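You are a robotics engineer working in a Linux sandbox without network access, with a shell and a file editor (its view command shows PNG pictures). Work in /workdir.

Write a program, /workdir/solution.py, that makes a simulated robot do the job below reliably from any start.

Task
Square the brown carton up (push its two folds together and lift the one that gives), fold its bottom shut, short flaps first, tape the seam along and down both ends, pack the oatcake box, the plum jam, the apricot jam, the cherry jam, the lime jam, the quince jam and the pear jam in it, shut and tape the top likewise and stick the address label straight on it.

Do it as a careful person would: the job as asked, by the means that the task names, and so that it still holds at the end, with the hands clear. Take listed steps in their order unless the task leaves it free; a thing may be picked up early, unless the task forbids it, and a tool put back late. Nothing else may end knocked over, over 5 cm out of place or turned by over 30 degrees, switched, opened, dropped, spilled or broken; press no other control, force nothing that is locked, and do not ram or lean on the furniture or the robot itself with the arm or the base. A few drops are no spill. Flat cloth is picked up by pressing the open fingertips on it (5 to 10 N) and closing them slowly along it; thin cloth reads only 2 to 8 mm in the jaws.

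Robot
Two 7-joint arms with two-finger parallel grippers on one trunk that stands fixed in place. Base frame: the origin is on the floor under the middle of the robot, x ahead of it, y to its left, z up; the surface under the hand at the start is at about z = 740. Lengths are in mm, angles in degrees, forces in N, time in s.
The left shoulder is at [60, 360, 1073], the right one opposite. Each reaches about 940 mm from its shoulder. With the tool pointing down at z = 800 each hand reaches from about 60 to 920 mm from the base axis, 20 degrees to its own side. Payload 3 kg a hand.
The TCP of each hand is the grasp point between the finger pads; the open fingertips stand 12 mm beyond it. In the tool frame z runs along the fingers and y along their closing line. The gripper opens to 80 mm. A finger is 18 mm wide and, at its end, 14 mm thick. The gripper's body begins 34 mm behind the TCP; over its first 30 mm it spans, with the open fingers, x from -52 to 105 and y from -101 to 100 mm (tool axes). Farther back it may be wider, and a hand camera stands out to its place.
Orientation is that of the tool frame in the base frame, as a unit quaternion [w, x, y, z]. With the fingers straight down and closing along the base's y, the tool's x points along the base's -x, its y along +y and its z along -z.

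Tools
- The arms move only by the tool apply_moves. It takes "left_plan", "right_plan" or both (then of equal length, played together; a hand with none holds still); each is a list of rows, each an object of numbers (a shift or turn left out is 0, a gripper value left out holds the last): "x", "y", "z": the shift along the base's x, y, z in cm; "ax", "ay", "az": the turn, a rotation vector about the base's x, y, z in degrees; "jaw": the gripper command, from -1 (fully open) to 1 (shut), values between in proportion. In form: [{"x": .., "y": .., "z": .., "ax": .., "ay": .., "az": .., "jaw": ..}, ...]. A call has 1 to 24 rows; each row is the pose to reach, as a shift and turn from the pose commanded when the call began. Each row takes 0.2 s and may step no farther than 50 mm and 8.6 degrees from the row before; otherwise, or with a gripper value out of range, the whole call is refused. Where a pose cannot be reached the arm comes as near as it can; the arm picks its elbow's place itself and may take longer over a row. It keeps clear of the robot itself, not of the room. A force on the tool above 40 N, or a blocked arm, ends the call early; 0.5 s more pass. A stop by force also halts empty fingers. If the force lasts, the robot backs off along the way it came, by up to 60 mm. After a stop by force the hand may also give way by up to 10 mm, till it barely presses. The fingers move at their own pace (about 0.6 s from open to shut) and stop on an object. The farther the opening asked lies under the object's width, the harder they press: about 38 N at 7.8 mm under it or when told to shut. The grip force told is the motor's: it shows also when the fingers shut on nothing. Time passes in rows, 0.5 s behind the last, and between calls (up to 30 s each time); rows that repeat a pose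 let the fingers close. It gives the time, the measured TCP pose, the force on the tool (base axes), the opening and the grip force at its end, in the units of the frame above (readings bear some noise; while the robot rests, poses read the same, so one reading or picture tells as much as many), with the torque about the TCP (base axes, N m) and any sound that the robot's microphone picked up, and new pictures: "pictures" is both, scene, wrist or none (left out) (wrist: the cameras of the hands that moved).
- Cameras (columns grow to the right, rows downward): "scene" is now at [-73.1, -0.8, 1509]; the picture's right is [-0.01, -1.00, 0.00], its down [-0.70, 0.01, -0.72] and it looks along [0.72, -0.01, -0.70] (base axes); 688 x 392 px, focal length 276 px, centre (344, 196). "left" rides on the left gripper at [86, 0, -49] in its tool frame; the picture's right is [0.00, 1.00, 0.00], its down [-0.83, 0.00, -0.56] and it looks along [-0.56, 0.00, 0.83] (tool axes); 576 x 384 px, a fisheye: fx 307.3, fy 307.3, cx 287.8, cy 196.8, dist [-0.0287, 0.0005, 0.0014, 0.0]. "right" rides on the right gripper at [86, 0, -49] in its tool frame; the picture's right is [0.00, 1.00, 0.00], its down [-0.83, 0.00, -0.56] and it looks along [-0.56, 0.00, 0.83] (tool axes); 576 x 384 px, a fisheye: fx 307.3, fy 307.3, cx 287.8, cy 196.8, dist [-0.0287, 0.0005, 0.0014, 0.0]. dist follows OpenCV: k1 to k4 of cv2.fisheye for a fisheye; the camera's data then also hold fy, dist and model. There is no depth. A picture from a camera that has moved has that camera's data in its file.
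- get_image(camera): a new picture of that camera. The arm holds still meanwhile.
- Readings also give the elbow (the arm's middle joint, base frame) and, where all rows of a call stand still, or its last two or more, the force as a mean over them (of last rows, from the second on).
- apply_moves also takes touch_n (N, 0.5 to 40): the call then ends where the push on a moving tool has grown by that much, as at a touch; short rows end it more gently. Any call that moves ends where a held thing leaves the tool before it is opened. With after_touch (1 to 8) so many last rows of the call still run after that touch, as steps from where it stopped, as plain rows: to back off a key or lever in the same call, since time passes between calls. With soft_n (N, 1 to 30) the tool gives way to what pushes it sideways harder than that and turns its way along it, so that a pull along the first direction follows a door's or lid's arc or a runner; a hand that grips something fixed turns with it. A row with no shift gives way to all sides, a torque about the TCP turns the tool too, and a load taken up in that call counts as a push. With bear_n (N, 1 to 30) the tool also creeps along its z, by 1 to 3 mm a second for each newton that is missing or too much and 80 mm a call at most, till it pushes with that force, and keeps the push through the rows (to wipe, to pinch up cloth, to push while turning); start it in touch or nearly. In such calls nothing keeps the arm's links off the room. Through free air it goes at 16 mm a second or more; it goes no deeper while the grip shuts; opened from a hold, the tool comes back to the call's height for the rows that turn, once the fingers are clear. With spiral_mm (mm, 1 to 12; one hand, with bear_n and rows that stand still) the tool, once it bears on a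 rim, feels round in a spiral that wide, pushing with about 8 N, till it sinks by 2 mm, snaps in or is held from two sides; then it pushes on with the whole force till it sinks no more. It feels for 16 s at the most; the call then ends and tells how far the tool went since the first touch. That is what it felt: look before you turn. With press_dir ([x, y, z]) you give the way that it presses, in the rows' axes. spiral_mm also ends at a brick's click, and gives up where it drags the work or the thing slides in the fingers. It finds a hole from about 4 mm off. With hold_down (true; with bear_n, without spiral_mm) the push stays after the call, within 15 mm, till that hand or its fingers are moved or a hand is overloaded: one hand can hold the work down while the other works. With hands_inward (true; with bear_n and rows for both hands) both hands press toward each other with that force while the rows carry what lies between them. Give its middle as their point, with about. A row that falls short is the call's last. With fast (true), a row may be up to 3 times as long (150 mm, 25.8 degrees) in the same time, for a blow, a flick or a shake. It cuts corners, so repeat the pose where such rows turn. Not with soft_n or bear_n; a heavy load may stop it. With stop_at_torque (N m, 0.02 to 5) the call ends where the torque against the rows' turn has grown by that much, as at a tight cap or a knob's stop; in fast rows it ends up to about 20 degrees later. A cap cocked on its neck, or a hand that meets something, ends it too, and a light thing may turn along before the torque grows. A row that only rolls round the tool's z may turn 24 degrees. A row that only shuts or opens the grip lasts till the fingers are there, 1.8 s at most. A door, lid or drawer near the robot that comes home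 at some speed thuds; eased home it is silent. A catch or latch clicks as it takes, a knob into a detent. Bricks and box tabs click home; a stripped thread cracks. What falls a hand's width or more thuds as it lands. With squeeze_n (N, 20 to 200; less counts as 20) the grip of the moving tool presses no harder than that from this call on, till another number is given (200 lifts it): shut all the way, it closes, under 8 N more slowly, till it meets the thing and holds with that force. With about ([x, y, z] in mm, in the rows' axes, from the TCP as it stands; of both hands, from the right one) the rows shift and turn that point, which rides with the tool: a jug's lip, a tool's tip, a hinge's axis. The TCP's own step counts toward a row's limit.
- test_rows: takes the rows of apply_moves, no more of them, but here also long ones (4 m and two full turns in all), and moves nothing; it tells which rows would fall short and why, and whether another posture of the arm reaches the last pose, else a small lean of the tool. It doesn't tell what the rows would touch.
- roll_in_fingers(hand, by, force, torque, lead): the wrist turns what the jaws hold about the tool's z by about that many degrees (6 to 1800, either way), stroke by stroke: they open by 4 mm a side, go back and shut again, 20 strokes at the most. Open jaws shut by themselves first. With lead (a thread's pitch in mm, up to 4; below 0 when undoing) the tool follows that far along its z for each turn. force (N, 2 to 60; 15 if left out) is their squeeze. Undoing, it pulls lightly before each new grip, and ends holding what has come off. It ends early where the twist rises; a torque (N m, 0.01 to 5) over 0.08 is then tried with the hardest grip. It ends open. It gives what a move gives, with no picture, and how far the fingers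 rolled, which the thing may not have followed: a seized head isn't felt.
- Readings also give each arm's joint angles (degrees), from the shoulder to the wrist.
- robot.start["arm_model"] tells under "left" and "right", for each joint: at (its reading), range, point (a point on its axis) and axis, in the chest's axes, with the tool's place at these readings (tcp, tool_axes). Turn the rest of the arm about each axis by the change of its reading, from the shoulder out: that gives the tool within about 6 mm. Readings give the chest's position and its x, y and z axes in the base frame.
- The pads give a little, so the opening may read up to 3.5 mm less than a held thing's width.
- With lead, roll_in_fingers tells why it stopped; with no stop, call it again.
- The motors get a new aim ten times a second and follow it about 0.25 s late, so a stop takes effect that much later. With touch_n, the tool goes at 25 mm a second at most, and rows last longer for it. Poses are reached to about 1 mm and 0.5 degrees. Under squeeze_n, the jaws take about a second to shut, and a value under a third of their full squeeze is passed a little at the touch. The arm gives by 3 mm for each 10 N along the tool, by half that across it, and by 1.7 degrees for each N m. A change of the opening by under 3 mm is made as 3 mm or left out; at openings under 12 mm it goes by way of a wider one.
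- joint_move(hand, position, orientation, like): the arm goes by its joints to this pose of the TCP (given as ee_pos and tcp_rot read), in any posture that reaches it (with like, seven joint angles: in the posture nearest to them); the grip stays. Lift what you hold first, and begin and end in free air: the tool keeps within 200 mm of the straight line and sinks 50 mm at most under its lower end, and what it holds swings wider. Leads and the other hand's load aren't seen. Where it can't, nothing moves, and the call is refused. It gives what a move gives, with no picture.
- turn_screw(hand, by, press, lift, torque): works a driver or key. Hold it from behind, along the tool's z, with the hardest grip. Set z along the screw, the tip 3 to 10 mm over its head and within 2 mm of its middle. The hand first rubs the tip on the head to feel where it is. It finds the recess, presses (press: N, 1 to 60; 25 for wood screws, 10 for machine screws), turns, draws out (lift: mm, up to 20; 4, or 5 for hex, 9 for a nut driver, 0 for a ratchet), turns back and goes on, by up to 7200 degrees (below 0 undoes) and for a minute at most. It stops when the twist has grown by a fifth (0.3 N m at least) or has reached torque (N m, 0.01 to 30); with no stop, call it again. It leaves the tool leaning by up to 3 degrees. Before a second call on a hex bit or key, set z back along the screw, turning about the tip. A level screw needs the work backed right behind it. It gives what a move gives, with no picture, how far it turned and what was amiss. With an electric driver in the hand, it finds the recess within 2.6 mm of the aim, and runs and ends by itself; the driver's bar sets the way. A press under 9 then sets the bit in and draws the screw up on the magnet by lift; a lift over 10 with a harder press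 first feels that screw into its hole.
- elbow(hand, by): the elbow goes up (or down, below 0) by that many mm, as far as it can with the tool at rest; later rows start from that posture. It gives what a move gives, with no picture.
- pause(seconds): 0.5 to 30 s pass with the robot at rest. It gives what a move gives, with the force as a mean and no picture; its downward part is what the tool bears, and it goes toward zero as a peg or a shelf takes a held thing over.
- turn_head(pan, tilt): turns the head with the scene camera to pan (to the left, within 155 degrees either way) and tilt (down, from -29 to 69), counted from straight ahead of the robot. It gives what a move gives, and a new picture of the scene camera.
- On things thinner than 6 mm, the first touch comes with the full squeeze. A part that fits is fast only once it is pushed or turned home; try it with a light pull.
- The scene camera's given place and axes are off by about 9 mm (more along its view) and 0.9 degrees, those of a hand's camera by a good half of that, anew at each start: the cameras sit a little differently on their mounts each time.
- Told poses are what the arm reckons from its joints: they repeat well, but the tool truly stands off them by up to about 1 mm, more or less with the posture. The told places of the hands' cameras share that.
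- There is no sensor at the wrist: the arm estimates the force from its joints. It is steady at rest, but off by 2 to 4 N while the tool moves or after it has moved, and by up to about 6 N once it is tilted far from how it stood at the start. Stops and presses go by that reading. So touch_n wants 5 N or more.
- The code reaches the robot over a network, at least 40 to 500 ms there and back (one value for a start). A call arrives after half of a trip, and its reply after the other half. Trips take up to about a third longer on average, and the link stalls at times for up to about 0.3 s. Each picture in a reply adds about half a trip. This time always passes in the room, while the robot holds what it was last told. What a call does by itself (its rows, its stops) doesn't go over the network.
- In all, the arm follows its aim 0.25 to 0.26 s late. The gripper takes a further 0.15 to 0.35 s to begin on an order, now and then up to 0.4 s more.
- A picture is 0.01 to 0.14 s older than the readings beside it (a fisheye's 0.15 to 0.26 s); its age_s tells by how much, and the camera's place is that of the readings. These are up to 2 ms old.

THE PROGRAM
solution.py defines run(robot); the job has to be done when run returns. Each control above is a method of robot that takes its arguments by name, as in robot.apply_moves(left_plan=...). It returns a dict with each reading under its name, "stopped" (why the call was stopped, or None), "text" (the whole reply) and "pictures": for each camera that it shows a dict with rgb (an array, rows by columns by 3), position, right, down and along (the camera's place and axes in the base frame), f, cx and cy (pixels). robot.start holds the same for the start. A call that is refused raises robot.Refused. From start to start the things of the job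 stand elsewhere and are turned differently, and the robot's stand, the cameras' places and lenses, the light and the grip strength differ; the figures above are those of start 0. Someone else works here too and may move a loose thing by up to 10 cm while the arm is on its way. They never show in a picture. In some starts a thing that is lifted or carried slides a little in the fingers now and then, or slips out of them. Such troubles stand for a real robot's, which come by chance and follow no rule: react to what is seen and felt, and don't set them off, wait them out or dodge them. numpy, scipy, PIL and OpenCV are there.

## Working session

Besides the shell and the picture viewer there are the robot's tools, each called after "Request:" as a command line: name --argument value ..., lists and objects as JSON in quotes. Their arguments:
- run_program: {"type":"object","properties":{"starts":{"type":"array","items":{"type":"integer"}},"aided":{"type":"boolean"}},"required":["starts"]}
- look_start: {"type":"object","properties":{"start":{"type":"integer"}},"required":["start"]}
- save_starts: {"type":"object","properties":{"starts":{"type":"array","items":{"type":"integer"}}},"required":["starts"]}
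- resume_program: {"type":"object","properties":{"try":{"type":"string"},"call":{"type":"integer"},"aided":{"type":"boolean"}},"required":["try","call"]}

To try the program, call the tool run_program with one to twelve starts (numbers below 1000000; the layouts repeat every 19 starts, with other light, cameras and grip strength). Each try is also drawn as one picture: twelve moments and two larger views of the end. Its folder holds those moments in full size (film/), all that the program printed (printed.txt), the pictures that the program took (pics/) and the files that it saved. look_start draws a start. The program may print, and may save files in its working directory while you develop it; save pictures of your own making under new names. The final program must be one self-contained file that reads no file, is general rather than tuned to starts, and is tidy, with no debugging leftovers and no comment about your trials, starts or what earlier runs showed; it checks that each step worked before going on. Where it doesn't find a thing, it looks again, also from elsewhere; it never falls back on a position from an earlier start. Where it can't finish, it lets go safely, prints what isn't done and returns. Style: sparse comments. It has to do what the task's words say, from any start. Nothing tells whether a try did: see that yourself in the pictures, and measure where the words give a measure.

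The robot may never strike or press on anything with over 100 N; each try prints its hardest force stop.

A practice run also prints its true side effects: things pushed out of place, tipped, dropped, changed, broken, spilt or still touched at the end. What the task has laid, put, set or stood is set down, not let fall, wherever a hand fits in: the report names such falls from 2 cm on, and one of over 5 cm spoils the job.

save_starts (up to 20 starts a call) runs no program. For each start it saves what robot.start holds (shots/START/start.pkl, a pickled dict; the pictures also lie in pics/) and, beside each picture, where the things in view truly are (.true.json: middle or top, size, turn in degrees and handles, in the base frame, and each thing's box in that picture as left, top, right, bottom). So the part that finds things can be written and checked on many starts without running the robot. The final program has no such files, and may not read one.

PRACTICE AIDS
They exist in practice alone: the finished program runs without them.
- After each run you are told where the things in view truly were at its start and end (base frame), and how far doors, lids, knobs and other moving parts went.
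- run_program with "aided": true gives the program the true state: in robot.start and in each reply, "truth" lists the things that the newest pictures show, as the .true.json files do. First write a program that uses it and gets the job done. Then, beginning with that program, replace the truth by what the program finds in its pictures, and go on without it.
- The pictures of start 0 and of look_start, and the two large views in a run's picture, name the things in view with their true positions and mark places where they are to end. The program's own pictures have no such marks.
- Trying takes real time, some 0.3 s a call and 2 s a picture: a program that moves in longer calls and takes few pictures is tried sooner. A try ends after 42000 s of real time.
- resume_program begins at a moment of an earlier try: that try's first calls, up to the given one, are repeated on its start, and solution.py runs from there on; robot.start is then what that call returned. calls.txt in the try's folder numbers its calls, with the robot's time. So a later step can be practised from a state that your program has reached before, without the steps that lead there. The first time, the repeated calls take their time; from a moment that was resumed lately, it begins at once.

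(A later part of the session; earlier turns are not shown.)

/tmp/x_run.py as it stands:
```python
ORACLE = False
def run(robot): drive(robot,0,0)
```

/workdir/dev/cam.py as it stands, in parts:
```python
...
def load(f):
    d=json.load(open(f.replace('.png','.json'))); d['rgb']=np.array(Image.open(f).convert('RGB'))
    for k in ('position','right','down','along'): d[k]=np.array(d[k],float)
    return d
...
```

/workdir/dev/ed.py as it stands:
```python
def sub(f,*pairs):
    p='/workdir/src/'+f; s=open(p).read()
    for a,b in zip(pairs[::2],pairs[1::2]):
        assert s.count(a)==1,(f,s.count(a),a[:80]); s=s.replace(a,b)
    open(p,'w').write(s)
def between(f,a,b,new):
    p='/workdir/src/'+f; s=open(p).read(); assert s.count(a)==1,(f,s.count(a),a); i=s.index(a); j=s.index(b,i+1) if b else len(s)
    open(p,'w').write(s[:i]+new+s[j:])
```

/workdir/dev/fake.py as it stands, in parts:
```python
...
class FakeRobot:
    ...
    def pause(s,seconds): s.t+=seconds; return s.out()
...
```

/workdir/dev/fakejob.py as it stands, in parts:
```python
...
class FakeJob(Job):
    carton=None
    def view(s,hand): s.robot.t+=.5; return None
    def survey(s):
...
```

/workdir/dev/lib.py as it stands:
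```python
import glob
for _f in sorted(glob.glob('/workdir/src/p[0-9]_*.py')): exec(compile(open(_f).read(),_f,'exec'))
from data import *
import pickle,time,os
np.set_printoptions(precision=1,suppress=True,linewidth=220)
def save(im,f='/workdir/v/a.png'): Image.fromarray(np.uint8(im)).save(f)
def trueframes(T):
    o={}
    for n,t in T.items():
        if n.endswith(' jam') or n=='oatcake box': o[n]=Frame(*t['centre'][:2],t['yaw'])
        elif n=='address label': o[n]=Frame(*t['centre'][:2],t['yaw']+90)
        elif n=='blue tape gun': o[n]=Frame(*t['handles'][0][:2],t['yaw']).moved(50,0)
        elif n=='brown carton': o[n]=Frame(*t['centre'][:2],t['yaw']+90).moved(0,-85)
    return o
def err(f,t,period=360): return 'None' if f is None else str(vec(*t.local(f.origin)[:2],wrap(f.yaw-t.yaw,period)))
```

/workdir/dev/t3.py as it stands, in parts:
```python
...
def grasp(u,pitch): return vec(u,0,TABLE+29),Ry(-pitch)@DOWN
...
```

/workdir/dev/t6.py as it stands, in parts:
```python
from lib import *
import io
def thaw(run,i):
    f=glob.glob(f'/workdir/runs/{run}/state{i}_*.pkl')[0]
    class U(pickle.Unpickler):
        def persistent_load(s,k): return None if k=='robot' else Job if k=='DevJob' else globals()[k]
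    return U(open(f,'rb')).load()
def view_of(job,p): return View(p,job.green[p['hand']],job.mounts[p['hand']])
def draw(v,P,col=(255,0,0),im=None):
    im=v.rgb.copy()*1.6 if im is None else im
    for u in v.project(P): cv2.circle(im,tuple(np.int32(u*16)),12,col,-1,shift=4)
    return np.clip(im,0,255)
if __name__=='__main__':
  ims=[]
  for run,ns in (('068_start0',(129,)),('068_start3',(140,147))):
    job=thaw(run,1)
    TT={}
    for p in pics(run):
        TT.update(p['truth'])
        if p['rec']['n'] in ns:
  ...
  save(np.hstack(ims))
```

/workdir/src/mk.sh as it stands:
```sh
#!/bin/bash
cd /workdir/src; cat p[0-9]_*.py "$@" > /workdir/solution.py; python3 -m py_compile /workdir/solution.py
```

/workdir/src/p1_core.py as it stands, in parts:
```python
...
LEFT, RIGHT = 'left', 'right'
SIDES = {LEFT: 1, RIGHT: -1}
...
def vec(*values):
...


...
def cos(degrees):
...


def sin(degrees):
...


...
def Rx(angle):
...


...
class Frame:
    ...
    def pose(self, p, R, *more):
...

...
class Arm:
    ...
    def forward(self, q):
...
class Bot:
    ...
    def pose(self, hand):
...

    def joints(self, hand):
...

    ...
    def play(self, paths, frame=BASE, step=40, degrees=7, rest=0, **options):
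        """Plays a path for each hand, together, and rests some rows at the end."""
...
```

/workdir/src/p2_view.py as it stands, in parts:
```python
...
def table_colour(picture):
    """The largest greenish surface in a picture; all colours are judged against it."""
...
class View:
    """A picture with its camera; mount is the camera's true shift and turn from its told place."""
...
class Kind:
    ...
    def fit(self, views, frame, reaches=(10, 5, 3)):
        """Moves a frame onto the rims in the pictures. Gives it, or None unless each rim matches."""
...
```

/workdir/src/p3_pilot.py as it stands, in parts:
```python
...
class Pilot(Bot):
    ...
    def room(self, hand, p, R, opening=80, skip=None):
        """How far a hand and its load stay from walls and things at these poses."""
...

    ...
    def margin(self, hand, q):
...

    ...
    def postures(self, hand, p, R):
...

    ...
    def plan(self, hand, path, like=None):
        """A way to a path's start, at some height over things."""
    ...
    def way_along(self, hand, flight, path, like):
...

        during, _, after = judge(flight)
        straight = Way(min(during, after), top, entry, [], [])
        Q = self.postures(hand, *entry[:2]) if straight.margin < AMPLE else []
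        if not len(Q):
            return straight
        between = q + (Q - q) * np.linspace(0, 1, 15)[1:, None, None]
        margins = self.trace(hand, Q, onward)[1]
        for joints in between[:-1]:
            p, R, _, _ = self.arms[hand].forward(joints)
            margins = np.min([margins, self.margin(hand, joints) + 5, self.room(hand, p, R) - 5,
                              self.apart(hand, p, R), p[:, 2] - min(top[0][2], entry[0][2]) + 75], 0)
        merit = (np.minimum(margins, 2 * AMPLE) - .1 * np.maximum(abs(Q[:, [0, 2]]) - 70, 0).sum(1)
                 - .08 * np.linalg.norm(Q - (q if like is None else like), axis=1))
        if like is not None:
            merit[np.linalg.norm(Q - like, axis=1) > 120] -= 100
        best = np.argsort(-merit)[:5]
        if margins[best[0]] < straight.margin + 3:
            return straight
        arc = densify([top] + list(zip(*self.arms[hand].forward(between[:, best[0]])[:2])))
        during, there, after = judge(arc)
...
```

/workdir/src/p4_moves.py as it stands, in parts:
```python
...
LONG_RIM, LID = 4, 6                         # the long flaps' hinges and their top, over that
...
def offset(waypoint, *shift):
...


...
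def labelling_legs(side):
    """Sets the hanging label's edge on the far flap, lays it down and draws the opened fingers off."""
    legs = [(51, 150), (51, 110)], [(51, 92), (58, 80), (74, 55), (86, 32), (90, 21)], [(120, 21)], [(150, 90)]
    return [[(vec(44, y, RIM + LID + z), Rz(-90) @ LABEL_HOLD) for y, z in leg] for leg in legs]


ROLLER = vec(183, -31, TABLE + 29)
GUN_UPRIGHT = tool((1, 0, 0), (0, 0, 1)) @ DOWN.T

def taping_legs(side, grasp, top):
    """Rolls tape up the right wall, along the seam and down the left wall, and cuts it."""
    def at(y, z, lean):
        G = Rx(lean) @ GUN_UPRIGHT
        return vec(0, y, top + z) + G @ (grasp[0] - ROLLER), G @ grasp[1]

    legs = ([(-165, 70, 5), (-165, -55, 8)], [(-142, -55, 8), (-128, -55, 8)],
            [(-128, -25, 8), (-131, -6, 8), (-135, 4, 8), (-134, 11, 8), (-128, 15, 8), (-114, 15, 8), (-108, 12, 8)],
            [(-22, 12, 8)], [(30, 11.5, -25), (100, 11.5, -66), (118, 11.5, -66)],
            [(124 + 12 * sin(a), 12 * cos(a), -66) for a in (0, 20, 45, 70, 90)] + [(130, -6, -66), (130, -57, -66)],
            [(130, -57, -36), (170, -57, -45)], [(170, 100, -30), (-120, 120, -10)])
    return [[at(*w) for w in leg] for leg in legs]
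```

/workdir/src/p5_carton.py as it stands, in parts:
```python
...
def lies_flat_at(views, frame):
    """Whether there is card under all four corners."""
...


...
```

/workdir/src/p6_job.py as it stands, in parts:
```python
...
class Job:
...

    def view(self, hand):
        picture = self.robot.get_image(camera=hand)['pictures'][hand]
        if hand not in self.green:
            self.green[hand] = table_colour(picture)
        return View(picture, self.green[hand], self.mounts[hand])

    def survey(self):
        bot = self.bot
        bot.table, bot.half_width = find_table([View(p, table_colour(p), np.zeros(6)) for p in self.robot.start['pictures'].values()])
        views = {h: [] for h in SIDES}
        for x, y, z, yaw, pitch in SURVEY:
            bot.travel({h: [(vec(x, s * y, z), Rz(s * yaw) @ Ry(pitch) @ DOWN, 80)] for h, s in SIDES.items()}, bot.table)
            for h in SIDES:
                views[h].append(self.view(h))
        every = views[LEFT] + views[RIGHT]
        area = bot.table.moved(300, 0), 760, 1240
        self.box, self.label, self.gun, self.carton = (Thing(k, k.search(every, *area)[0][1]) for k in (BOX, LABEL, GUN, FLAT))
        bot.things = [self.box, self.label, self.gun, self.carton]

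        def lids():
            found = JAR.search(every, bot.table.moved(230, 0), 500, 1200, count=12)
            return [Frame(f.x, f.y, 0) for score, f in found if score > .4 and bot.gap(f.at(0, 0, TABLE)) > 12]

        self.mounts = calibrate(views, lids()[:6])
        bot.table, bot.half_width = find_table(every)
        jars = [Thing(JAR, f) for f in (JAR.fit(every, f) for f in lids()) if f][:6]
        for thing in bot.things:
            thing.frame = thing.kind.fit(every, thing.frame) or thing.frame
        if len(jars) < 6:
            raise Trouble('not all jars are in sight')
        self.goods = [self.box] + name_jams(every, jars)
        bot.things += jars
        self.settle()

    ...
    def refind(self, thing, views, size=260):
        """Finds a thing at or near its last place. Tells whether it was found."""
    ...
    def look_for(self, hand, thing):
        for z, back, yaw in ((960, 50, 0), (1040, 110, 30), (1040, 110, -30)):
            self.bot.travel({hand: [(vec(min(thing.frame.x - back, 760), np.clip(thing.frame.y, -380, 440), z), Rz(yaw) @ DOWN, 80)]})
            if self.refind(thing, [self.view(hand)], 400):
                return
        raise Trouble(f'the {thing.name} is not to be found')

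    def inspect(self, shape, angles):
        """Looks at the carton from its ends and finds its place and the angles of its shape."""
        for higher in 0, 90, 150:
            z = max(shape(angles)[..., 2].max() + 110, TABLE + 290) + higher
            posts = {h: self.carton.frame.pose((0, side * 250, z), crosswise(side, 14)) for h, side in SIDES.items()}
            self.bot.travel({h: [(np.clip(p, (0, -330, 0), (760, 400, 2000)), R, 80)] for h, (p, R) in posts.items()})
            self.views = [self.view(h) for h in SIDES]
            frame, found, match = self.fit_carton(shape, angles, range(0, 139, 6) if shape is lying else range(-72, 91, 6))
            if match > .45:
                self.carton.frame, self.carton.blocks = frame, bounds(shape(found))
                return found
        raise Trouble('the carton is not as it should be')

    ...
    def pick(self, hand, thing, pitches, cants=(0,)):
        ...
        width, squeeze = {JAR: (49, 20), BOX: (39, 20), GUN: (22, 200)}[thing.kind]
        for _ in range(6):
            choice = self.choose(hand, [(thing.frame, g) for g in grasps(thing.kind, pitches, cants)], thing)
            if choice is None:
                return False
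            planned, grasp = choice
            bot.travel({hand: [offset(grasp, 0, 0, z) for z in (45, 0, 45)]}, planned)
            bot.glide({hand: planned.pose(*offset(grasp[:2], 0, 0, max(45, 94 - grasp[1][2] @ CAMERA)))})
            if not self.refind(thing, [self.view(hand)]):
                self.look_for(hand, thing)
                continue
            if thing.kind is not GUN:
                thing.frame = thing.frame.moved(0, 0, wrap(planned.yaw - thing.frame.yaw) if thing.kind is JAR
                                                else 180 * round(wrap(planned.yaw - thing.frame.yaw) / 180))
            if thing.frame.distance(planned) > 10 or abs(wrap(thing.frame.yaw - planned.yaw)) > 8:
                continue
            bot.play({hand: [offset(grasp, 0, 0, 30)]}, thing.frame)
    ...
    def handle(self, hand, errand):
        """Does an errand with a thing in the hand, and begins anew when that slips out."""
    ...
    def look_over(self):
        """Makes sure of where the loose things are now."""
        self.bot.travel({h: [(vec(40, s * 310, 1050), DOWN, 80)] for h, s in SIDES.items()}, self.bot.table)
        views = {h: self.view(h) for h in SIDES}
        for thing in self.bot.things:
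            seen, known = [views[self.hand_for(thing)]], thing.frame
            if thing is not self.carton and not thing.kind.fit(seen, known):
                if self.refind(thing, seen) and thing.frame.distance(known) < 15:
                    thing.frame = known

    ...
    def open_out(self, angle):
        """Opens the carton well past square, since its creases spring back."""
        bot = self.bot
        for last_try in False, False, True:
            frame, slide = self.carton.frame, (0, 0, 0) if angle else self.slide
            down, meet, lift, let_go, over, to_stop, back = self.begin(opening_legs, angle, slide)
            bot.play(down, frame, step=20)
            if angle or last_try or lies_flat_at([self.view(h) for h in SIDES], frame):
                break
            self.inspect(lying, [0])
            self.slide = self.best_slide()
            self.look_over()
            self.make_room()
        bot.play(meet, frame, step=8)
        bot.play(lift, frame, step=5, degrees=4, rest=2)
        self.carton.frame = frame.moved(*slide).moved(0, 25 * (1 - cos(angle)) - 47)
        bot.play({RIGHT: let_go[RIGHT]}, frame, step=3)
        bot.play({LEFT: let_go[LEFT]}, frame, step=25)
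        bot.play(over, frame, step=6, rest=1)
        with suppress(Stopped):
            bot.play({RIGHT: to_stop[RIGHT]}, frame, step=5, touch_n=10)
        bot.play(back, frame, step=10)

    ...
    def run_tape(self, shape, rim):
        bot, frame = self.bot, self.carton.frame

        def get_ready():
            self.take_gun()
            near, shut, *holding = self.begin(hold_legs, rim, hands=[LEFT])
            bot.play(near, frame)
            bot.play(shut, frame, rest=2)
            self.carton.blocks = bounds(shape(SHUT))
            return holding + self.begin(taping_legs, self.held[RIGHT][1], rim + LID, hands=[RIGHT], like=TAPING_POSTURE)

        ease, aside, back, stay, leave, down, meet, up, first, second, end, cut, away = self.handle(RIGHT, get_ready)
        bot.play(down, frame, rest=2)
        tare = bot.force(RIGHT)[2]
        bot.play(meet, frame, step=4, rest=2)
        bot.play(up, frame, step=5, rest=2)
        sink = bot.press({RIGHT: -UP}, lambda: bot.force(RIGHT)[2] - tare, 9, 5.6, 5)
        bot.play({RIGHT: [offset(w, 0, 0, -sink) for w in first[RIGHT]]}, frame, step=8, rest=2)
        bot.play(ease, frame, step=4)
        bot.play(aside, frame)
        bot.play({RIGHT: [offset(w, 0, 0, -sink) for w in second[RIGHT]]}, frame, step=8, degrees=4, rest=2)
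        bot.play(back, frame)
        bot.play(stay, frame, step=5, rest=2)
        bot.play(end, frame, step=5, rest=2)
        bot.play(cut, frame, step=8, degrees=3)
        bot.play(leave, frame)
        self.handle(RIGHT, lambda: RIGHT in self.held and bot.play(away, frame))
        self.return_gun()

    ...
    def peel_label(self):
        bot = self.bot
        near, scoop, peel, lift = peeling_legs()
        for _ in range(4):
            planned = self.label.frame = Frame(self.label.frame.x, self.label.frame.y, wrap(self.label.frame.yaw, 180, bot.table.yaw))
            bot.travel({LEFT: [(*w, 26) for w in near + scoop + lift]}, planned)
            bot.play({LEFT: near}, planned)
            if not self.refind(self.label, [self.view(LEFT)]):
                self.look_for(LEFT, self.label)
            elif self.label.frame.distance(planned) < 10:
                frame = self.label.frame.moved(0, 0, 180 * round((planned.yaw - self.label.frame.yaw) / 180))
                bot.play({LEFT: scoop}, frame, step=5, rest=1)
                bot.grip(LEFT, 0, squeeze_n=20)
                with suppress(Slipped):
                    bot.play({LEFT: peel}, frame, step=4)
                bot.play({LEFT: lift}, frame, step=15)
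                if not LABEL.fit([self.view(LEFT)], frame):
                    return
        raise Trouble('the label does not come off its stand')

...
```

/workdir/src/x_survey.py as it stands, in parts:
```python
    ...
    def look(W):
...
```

```bash
cd /workdir/dev; cat > e.py <<'E'
from ed import *
between('p6_job.py','    def view(self, hand):','    def survey','''    def look(self, *hands):
        """Views from hands' cameras. Pictures lag, so the arms first come to rest."""
        self.robot.pause(seconds=.5)
        pictures = {h: self.robot.get_image(camera=h)['pictures'][h] for h in hands}
        for h, picture in pictures.items():
            if h not in self.green:
                self.green[h] = table_colour(picture)
        return [View(picture, self.green[h], self.mounts[h]) for h, picture in pictures.items()]

''')
sub('p6_job.py','''            for h in SIDES:
                views[h].append(self.view(h))
''','''            for h, view in zip(SIDES, self.look(*SIDES)):
                views[h].append(view)
''','self.refind(thing, [self.view(hand)], 400)','self.refind(thing, self.look(hand), 400)',
'self.views = [self.view(h) for h in SIDES]','self.views = self.look(*SIDES)',
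'self.refind(thing, [self.view(hand)])','self.refind(thing, self.look(hand))',
'views = {h: self.view(h) for h in SIDES}','views = dict(zip(SIDES, self.look(*SIDES)))',
'lies_flat_at([self.view(h) for h in SIDES], frame)','lies_flat_at(self.look(*SIDES), frame)',
'self.refind(self.label, [self.view(LEFT)])','self.refind(self.label, self.look(LEFT))',
'LABEL.fit([self.view(LEFT)], frame)','LABEL.fit(self.look(LEFT), frame)')
between('p4_moves.py','def taping_legs(',None,'''def taping_legs(side, grasp, top, short=0):
    """Rolls tape up the right wall, along the seam and down the left wall, and cuts it.
    The gun leans along each push, since the fingers bear little twist."""
    def at(y, z, lean):
        G = Rx(lean) @ GUN_UPRIGHT
        return vec(0, y, top + z) + G @ (grasp[0] - ROLLER + (short, 0, 0)), G @ grasp[1]

    legs = ([(-165, 70, 20), (-165, -55, 40)], [(-142, -55, 40), (-130, -55, 40)],
            [(-130, -30, 38), (-130, -6, 28), (-134, 4, 20), (-134, 11, 14), (-128, 15, 8), (-114, 15, 8), (-108, 12, 8)],
            [(-22, 12, 8)], [(30, 12.3, -20), (116, 12.3, -35), (118, 11.5, -66)],
            [(124 + 11 * sin(a), 11.5 * cos(a), -66) for a in (0, 20, 45, 70, 90)] + [(129, -6, -66), (129, -57, -66)],
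            [(130, -57, -36), (170, -57, -45)], [(170, 100, -30), (-120, 120, -10)])
    return [[at(*w) for w in leg] for leg in legs]


''')
sub('p6_job.py','''        ease, aside, back, stay, leave, down, meet, up, first, second, end, cut, away = self.handle(RIGHT, get_ready)
''','''        ease, aside, back, stay, leave, down, meet, up, *_ = self.handle(RIGHT, get_ready)
''','''        bot.play(up, frame, step=5, rest=2)
''','''        bot.play(up, frame, step=5, degrees=3, rest=2)
''','''        bot.play({RIGHT: [offset(w, 0, 0, -sink) for w in first[RIGHT]]}, frame, step=8, rest=2)
''','''        first, second, end, cut, away = ({RIGHT: leg} for leg in taping_legs(-1, self.held[RIGHT][1], rim + LID, sink)[3:])
        bot.play(first, frame, step=8, rest=2)
''','bot.play({RIGHT: [offset(w, 0, 0, -sink) for w in second[RIGHT]]}, frame, step=8','bot.play(second, frame, step=8')
sub('p4_moves.py','[(51, 150), (51, 110)], [(51, 92), (58, 80), (74, 55), (86, 32), (90, 21)], [(120, 21)], [(150, 90)]',
 '[(3, 150), (3, 110)], [(3, 92), (10, 80), (26, 55), (38, 32), (42, 21)], [(72, 21)], [(102, 90)]')
E
python3 e.py; sed -i 's/def view(s,hand): s.robot.t+=.5; return None/def look(s,*hands): s.robot.t+=1; return [None]*len(hands)/' fakejob.py
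cat > t21.py <<'E'
from t6 import *
job=thaw('072_start0',11); b=job.bot
for l in open('/workdir/runs/072_start0/log.jsonl'):
    r=json.loads(l)
    if r['n']==402 and r['call']=='apply_moves': b.state=r
b.aim={h:b.pose(h) for h in SIDES}; b.load[LEFT]=np.array([(0,0,110)])
for dy in (48,0):
    path=[job.carton.frame.pose(*offset(w,0,dy,0)) for w in sum(labelling_legs(1),[])]
    w=b.plan(LEFT,path); print(w.margin,w.top[0],w.entry[0],len(w.arc),b.joints(LEFT),w.postures)
    if len(w.postures):
        Q=b.joints(LEFT)+(w.postures[0]-b.joints(LEFT))*np.linspace(0,1,11)[:,None]; print(b.margin(LEFT,Q),Q[5:8])
E
python3 t21.py
```

```text
23.49472798436534 [765.3 295.5 965.5] [663.8  47.  995. ] 0 [ 19.7  27.5 -19.7 117.5 -26.7 -10.  -55.5] [[ 150.5  -38.1 -122.7  106.3   19.1   39.9 -179.8]
 [  -4.7   26.4   27.4  104.2   44.2   48.2 -194.3]
 [  -6.3   26.7   29.3  104.3   43.2   47.7 -193.7]
 [  -7.5   27.    30.7  104.3   42.4   47.3 -193.3]
 [  -8.8   27.4   32.2  104.4   41.5   46.9 -192.8]]
[ 69.   84.   99.  106.2 118.1 106.3  76.5  54.1  44.3  49.8  40.5] [[  85.1   -5.3  -71.2  111.9   -3.8   15.  -117.7]
 [  98.2  -11.9  -81.5  110.8    0.8   20.  -130.1]
 [ 111.3  -18.4  -91.8  109.7    5.4   24.9 -142.5]]
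24.404991679729676 [ 765.3  295.5 1025.5] [ 660.4   -0.9 1025.5] 15 [ 19.7  27.5 -19.7 117.5 -26.7 -10.  -55.5] [[  -8.8   28.6   37.8  101.1   36.5   45.2 -184.8]
 [ -13.1   30.3   43.1  101.5   32.5   43.8 -182.6]
 [  -6.4   27.8   35.   100.9   38.3   45.9 -185.8]
 [  -4.8   27.3   33.   100.8   39.6   46.4 -186.4]
 [  -3.4   26.9   31.3  100.7   40.6   46.9 -187. ]]
[ 69.   85.6 102.1 118.7 135.2 147.9 145.9 144.  142.1 111.4  72.6] [[   5.5   28.     9.   109.3    4.9   17.6 -120.1]
 [   2.6   28.2   14.8  107.7   11.2   23.1 -133.1]
 [  -0.2   28.3   20.5  106.    17.5   28.6 -146. ]]
```

```bash
cd /workdir/dev; cat > e.py <<'E'
from ed import *
sub('p3_pilot.py','''        for joints in between[:-1]:
            p, R, _, _ = self.arms[hand].forward(joints)
            margins = np.min([margins, self.margin(hand, joints) + 5, self.room(hand, p, R) - 5,
''','''        for joints, middle in zip(between[:-1], sin(np.linspace(0, 180, 15)[1:])):
            p, R, _, _ = self.arms[hand].forward(joints)
            stray = middle * abs(Q - q)[:, :3].max(1) / 4
            margins = np.min([margins, self.margin(hand, joints) - stray, self.room(hand, p, R) - 5,
''','- .1 * np.maximum(abs(Q[:, [0, 2]]) - 70, 0)','- .25 * np.maximum(abs(Q[:, [0, 2]]) - 70, 0)')
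E
python3 e.py;  time OMP_NUM_THREADS=1 python3 fake.py | cut -c1-330
```

```text
0: t=321 calls=113 jm=3 moved=4 FAIL taping the bottom <lambda>:601>tape:470>run_tape:487>handle:209>get_ready:485>begin:369>travel:46 no safe way for the arm
      right plan -16 from [ 520. -290. 1060.] q [ 26.4 -13.9 -17.  135.1  -4.7  58.3  12.3] entry [ 601.1 -258.5 1160.4] room 67 n=38 best -16 [  39.7  -19.8  -25.   144.5 -150.5   43.4  -11.1] ((-16, 'trunk'), 27, 0) of 53 miss 2
1: t=339 calls=119 jm=5 moved=4 FAIL taping the bottom <lambda>:601>tape:470>run_tape:487>handle:209>get_ready:485>begin:369>travel:46 no safe way for the arm
      right plan -7 from [ 520. -290. 1060.] q [ 35.1 -14.7 -25.3 135.   -7.3  58.5  14.4] entry [ 599.1 -257.3 1180.4] room 84 n=37 best -7 [  33.2  -20.9  -18.7  143.2 -148.7   40.   -11.9] ((-7, 'trunk'), 27, 0) of 53 miss 1
2: t=1041 calls=375 jm=10 moved=7 
3: t=321 calls=113 jm=3 moved=4 FAIL taping the bottom <lambda>:601>tape:470>run_tape:487>handle:209>get_ready:485>begin:369>travel:46 no safe way for the arm
      right plan -218 from [ 520. -290. 1060.] q [ -1.6 -13.5   9.8 135.1   2.7  58.2   6.5] entry [ 597.1 -257.2 1163.4] room 66 n=36 best -218 [ -33.8  -25.7   44.9  139.4 -158.3   25.2   19. ] ((-88, 'trunk'), 38, 0) of 53 miss 12
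4: t=984 calls=355 jm=10 moved=6 
5: t=15 calls=5 jm=1 moved=0 FAIL looking round survey:17>travel:46 no safe way for the arm
      left plan 33 from [ 367.2  512.1 1040. ] q [-42.3 -34.2  12.  155.   16.   62.6  60.6] entry [ 367.2  512.1 1040. ] room 305 n=44 best 56 [-32.6 -33.6   2.6 155.3  10.3  61.4  65.4] ((56, 'slack3'), 0, 0) of 2 miss 0
      right plan -1426 from [ 520. -290. 1060.] q [ 20.6 -13.6 -11.4 135.1  -3.1  58.3  11.1] entry [ 683.8  206.6 1040. ] room 81 n=0
6: t=963 calls=349 jm=7 moved=6 
7: t=847 calls=310 jm=7 moved=6 FAIL taping the top <lambda>:606>tape:470>run_tape:487>handle:209>get_ready:485>begin:369>travel:46 no safe way for the arm
      right plan -9 from [ 520. -290. 1060.] q [ 57.7 -19.5 -46.4 134.7 -16.2  60.1  21.3] entry [ 566.3 -238.8 1099.4] room 89 n=37 best -9 [  11.   -17.5    6.9  150.7 -149.7   42.8    0.4] ((-9, 'trunk'), 35, 0) of 53 miss 1
8: t=1001 calls=363 jm=12 moved=7 CHOOSE oatcake box room-11 stretch664 left plan 28 from [ 630.2  250.7 1033.8] q [-46.8  12.8  56.7 115.9   3.9  55.8 -87. ] entry [715. 450. 842.] room 26 n=61 best 95 [ -36.4   42.1   32.2  100.   -29.5   46.6 -176.2] ((95, 'wall'), 2, 0) of 4 miss 0
    CHOOSE oatcake box room-11 stretch664 left plan 28 from [ 630.2  250.7 1033.8] q [-46.8  12.8  56.7 115.9   3.9  55.8 -87. ] entry [715. 450. 842.] room 26 n=113 best 137 [ -9.   36.5   1.3 101.3  -1.1  42.2 -13.1] ((137, 'flat carton5'), 2, 0) of 4 miss 0
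9: t=959 calls=346 jm=6 moved=6 
10: t=339 calls=116 jm=2 moved=4 FAIL taping the bottom <lambda>:601>tape:470>run_tape:487>handle:209>get_ready:485>begin:369>travel:46 no safe way for the arm
      right plan -7 from [ 520. -290. 1060.] q [ 61.1 -20.8 -49.4 134.6 -18.1  60.6  22.7] entry [ 599.1 -257.3 1180.4] room 84 n=34 best -7 [  33.2  -20.9  -18.7  143.2 -148.7   40.   -12. ] ((-7, 'trunk'), 27, 0) of 53 miss 1
11: t=393 calls=141 jm=3 moved=6 FAIL taping the bottom <lambda>:601>tape:470>run_tape:487>handle:209>get_ready:485>begin:369>travel:46 no safe way for the arm
      right plan -232 from [ 520. -290. 1060.] q [ 10.2 -13.3  -1.5 135.2  -0.4  58.2   9. ] entry [ 639.1 -281.3 1160.4] room 66 n=20 best -232 [  25.6  -12.4  -15.2  137.7 -156.3   39.    -2.2] ((-16, 'trunk'), 38, 0) of 53 miss 13
12: t=315 calls=111 jm=2 moved=4 FAIL taping the bottom <lambda>:601>tape:470>run_tape:487>handle:209>get_ready:485>begin:369>travel:46 no safe way for the arm
      right plan -6 from [ 520. -290. 1060.] q [ 20.2 -13.5 -11.1 135.1  -3.   58.2  11. ] entry [ 599.1 -257.3 1160.4] room 67 n=39 best -6 [  31.   -19.   -16.4  144.5 -150.3   42.1   -8.5] ((-3, 'trunk'), 27, 0) of 53 miss 1
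13: t=1015 calls=371 jm=11 moved=7 
14: t=789 calls=285 jm=7 moved=4 FAIL taping the top <lambda>:606>tape:470>run_tape:487>handle:209>get_ready:485>begin:369>travel:46 no safe way for the arm
      right plan -11 from [ 520. -290. 1060.] q [ 24.9 -13.9 -15.6 135.1  -4.3  58.3  12. ] entry [ 568.8 -240.2 1099.4] room 89 n=30 best -11 [  14.2  -17.1    3.4  150.5 -150.1   43.1   -0.3] ((-11, 'trunk'), 35, 0) of 53 miss 1
15: t=380 calls=134 jm=5 moved=5 FAIL taping the bottom <lambda>:601>tape:470>run_tape:487>handle:209>get_ready:485>begin:369>travel:46 no safe way for the arm
      right plan -136 from [ 520. -290. 1060.] q [ 42.5 -15.8 -32.3 135.   -9.8  58.8  16.3] entry [ 638.8 -281.1 1160.4] room 66 n=36 best -136 [  64.1  -20.4  -52.2  139.2 -155.2   44.1  -15.1] ((-119, 'trunk'), 19, 0) of 53 miss 8
16: t=946 calls=343 jm=2 moved=6 
17: t=951 calls=345 jm=6 moved=6 
18: t=386 calls=135 jm=6 moved=5 FAIL taping the bottom <lambda>:601>tape:470>run_tape:487>handle:209>get_ready:485>begin:369>travel:46 no safe way for the arm
      right plan -30 from [ 520. -290. 1060.] q [ 59.6 -20.2 -48.1 134.6 -17.2  60.3  22.1] entry [ 604.1 -260.3 1180.4] room 84 n=39 best -32 [  43.2  -21.9  -28.7  143.  -149.1   41.6  -15.1] ((-24, 'trunk'), 37, 0) of 53 miss 3
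real	2m33.621s
user	5m1.155s
sys	0m0.463s
```

```bash
cd /workdir/src; ls; wc -l p*.py dbg.py; cat go.sh; cat p1_core.py
```

```text
dbg.py
go.sh
mk.sh
p1_core.py
p2_view.py
p3_pilot.py
p4_moves.py
p5_carton.py
p6_job.py
x_card.py
x_survey.py
  296 p1_core.py
  298 p2_view.py
  167 p3_pilot.py
  208 p4_moves.py
  117 p5_carton.py
  609 p6_job.py
   89 dbg.py
 1784 total
#!/bin/bash
# go.sh ORACLE first last [run]   builds the dev solution; with a run, embeds that run's state for the first step
cd /workdir/src
python3 - "$@" <<'P' > /tmp/x_run.py
import sys,glob,base64
o,first,last=sys.argv[1:4]; print('ORACLE =',bool(int(o)))
if len(sys.argv)>4:
    f=glob.glob(f'/workdir/runs/{sys.argv[4]}/state{first}_*.pkl')[0]; n=int(f[:-4].split('_')[-1]); print('resume at call',n,file=sys.stderr)
    print(f'import base64\ndef run(robot): drive(robot,{first},{last},base64.b64decode({base64.b64encode(open(f,"rb").read())!r}),{n})')
else: print(f'def run(robot): drive(robot,{first},{last})')
P
./mk.sh dbg.py $EXTRA /tmp/x_run.py
"""Squares a flat carton, shuts and tapes its bottom, packs it, shuts and tapes its top, labels it."""
from collections import namedtuple
from contextlib import suppress
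from itertools import product

import cv2
import numpy as np
from scipy.optimize import least_squares, linear_sum_assignment
from scipy.spatial.transform import Rotation

LEFT, RIGHT = 'left', 'right'
SIDES = {LEFT: 1, RIGHT: -1}
TABLE = 740.0


class Trouble(Exception):
    """A step did not work."""


class Stopped(Trouble):
    """A move ended early."""


class Slipped(Trouble):
    """What a hand held has left it."""


def require(condition, complaint):
    if not condition:
        raise Trouble(complaint)


# ---------------------------------------------------------------- geometry

def vec(*values):
    return np.array(values, float)


def norm(v):
    return float(np.linalg.norm(v))


def unit(v):
    return np.asarray(v, float) / norm(v)


def cos(degrees):
    return np.cos(np.radians(degrees))


def sin(degrees):
    return np.sin(np.radians(degrees))


def bearing(v):
    return float(np.degrees(np.arctan2(v[1], v[0])))


def wrap(angle, period=360, about=0):
    return (angle - about + period / 2) % period - period / 2 + about


def turn(rotvec):
    return Rotation.from_rotvec(np.radians(rotvec)).as_matrix()


def rotvec(R):
    return np.degrees(Rotation.from_matrix(R).as_rotvec())


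def Rx(angle):
    return turn(vec(angle, 0, 0))


def Ry(angle):
    return turn(vec(0, angle, 0))


def Rz(angle):
    return turn(vec(0, 0, angle))


def tool(z, x):
    """The orientation with the fingers along z and the hand's camera on the side of x."""
    z = unit(z)
    x = unit(vec(*x) - z * (z @ x))
    return np.c_[x, np.cross(z, x), z]


DOWN = tool((0, 0, -1), (-1, 0, 0))
UP = vec(0, 0, 1)


class Frame:
    """A place and a turn on the table; heights stay those of the base frame."""

    def __init__(self, x, y, yaw):
        self.x, self.y, self.yaw = float(x), float(y), float(yaw)
        self.origin, self.R = vec(x, y, 0), Rz(yaw)

    def at(self, *p):
        return self.origin + self.R @ vec(*p)

    def points(self, P):
        return self.origin + P @ self.R.T

    def local(self, P):
        return (P - self.origin) @ self.R

    def pose(self, p, R, *more):
        return (self.at(*p), self.R @ R, *more)

    def moved(self, x, y, yaw=0):
        return Frame(*self.at(x, y, 0)[:2], self.yaw + yaw)

    def distance(self, other):
        return norm(self.origin - other.origin)


BASE = Frame(0, 0, 0)


# ---------------------------------------------------------------- arms

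class Arm:
    """Kinematics of one arm, for many postures at once."""

    def __init__(self, model, chest):
        self.zero = vec(*model['at'])
        self.low, self.high = np.array(model['range']).T
        self.points = np.array(model['point']) + chest
        self.axes = np.array([unit(a) for a in model['axis']])
        self.tcp = vec(*model['tcp']) + chest
        self.R = Rotation.from_matrix(np.array(model['tool_axes']).T).as_matrix()

    def forward(self, q):
        R, t = np.tile(np.eye(3), (len(q), 1, 1)), np.zeros((len(q), 3))
        points, axes = [], []
        for point, axis, angle in zip(self.points, self.axes, (q - self.zero).T):
            points.append(R @ point + t)
            axes.append(R @ axis)
            R = R @ turn(angle[:, None] * axis)
            t = points[-1] - R @ point
        return R @ self.tcp + t, R @ self.R, np.stack(points, 1), np.stack(axes, 1)

    def follow(self, q, p, R, rounds=3):
        """Goes to the poses by the least joint motion, as the robot does. Gives joints and miss."""
        for i in range(rounds + 1):
            tcp, now, points, axes = self.forward(q)
            error = np.c_[p - tcp, np.radians(rotvec(R @ now.transpose(0, 2, 1))) * 300]
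            if i == rounds:
                return q, np.linalg.norm(error, axis=1)
            Jt = np.radians(np.concatenate([np.cross(axes, tcp[:, None] - points), axes * 300], 2))
            for _ in range(2):
                step = (Jt @ np.linalg.solve(Jt.transpose(0, 2, 1) @ Jt + .05 * np.eye(6), error[..., None]))[..., 0]
                Jt = Jt * ~((q <= self.low) & (step < 0) | (q >= self.high) & (step > 0))[..., None]
            step *= np.minimum(1, 15 / (abs(step).max(1, keepdims=True) + 1e-9))
            q = np.clip(q + step, self.low, self.high)

    def slack(self, q):
        """Degrees to the nearest joint limit; a stretched elbow counts as one."""
        return np.minimum(np.minimum(q - self.low, self.high - q).min(1), q[:, 3] - 32)

    def links(self, q):
        """Balls round elbow and wrist: their middles and radii."""
        tcp, R, P, X = self.forward(q)
        bend = P[:, 4] + 384 * X[:, 4] * np.sign(((P[:, 3] - P[:, 4]) * X[:, 4]).sum(1))[:, None]
        return (np.stack([P[:, 2], bend, P[:, 3] + 60 * X[:, 3], P[:, 3] - 60 * X[:, 3],
                          P[:, 4] + 65 * X[:, 5], P[:, 4] - 65 * X[:, 5], tcp - 240 * R[..., 2]], 1),
                vec(75, 75, 72, 72, 60, 60, 58))


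YAW_MIDDLE = {LEFT: -53, RIGHT: 57}


def lean_and_yaw(hand, R):
    axis = np.cross(-UP, R[:, 2])
    lean = axis / max(norm(axis), 1e-9) * np.degrees(np.arctan2(norm(axis), -R[2, 2]))
    return vec(*lean[:2], wrap(bearing(-(turn(-lean) @ R)[:, 0]), about=YAW_MIDDLE[hand]))


def swing(hand, start, end):
    """Poses from start to end that turn the wrist the way its last joint can go."""
    a, b = lean_and_yaw(hand, start[1]), lean_and_yaw(hand, end[1])
    count = int(max(norm(end[0] - start[0]) / 44, norm(b - a) / 7)) + 1
    share = np.arange(1, count + 1)[:, None] / count
    v = a + (b - a) * share
    return list(zip(start[0] + (end[0] - start[0]) * share, turn(v * (1, 1, 0)) @ turn(v * UP) @ DOWN))


def subdivide(paths, step, degrees):
    """Cuts paths of waypoints (position, orientation[, opening]) into short rows that run together."""
    rows, last = [], [path[0] for path in paths]
    for stops in list(zip(*paths))[1:]:
        goals = [(*w, *old[len(w):]) for w, old in zip(stops, last)]
        moves = [(w[0] - old[0], rotvec(w[1] @ old[1].T)) for w, old in zip(goals, last)]
        count = int(max(max(norm(d) / step, norm(r) / degrees) for d, r in moves)) + 1
        for share in np.arange(1, count + 1) / count:
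            rows.append([(old[0] + d * share, turn(r * share) @ old[1], *w[2:])
                         for old, (d, r), w in zip(last, moves, goals)])
        last = goals
    return rows


class Bot:
    """Moves the hands through waypoints."""

    def __init__(self, robot):
        self.robot, self.state = robot, robot.start
        self.aim = {h: self.pose(h) for h in SIDES}
        self.opening = {h: self.width(h) for h in SIDES}
        self.heard = ''

    def pose(self, hand):
        w, x, y, z = self.state[hand + '_tcp_rot']
        return vec(*self.state[hand + '_ee_pos']), Rotation.from_quat([x, y, z, w]).as_matrix()

    def joints(self, hand):
        return vec(*self.state[hand + '_joint angles'])

    def force(self, hand):
        return vec(*self.state[hand + '_contact_force'])

    def torque(self, hand):
        return vec(*self.state[hand + '_wrist_torque'])

    def width(self, hand):
        return self.state[hand + '_gripper_width']

    def play(self, paths, frame=BASE, step=40, degrees=7, rest=0, **options):
        """Plays a path for each hand, together, and rests some rows at the end."""
        count = max(map(len, paths.values()))
        rows = subdivide([[(*self.aim[h], self.opening[h])] + [frame.pose(*w) for w in (path + path[-1:] * count)[:count]]
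                          for h, path in paths.items()], step, degrees)
        rows += rows[-1:] * rest
        for part in np.array_split(np.arange(len(rows)), -(-len(rows) // 24)):
            self.send(dict(zip(paths, zip(*(rows[i] for i in part)))), options)

    def send(self, rows, options):
        for h in rows:
            p0, R0 = self.aim[h]
            options = {**options, h + '_plan': [
                dict(zip(('x', 'y', 'z', 'ax', 'ay', 'az', 'jaw'),
                         map(float, (*(p - p0) / 10, *rotvec(R @ R0.T), np.clip(1 - w / 40, -1, 1)))))
                for p, R, w in rows[h]]}
        self.state = self.robot.apply_moves(**options)
        self.heard += ' '.join(line for line in self.state['text'].split('\n') if line.startswith('heard'))
        short = 'out of reach' in self.state['text']
        for h in rows:
            self.aim[h] = self.pose(h) if self.state['stopped'] or short else rows[h][-1][:2]
            self.opening[h] = rows[h][-1][2]
        self.check_stop()
        if short and max(norm(self.pose(h)[0] - rows[h][-1][0]) for h in rows) > 8:
            raise Trouble('a pose is out of reach')

    def check_stop(self):
        why = self.state['stopped']
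        if why:
            raise Slipped('a thing slipped out of the fingers') if 'left the tool' in why else Stopped(why.split(';')[0])

    def shift(self, shifts, frame=BASE, **options):
        """Moves hands by one or more offsets from where they are aimed."""
        self.play({h: [(self.aim[h][0] + frame.R @ d, self.aim[h][1]) for d in np.atleast_2d(ds)]
                   for h, ds in shifts.items()}, **options)

    def grip(self, hand, opening, **options):
        self.play({hand: [(*self.aim[hand], opening)]}, rest=1, **options)
        return self.width(hand)

    def feel(self, hand, p, newtons=7):
        """Goes slowly to a place, and tells whether a touch ended the move."""
        try:
            self.play({hand: [(p, self.aim[hand][1])]}, step=5, touch_n=newtons)
        except Stopped:
            return True
        return False

    def press(self, hands, push, newtons, stiffness, reach):
        """Creeps along each hand's way till push() reads this force. Gives the distance gone."""
        gone = 0
        for _ in range(6):
            step = np.clip((newtons - push()) / stiffness, max(-4, -reach - gone), min(4, reach - gone))
            if abs(newtons - push()) < max(2, newtons / 7) or abs(step) < .2:
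                break
            self.shift({h: way * step for h, way in hands.items()}, step=3, rest=2)
            gone += step
        return gone

    def reposture(self, hand, p, R, like):
        x, y, z, w = Rotation.from_matrix(R).as_quat()
        self.state = self.robot.joint_move(hand=hand, position=[float(v) for v in p], like=[float(v) for v in like],
                                           orientation=[float(v) for v in (w, x, y, z)])
        self.aim[hand] = self.pose(hand)
        self.check_stop()
```

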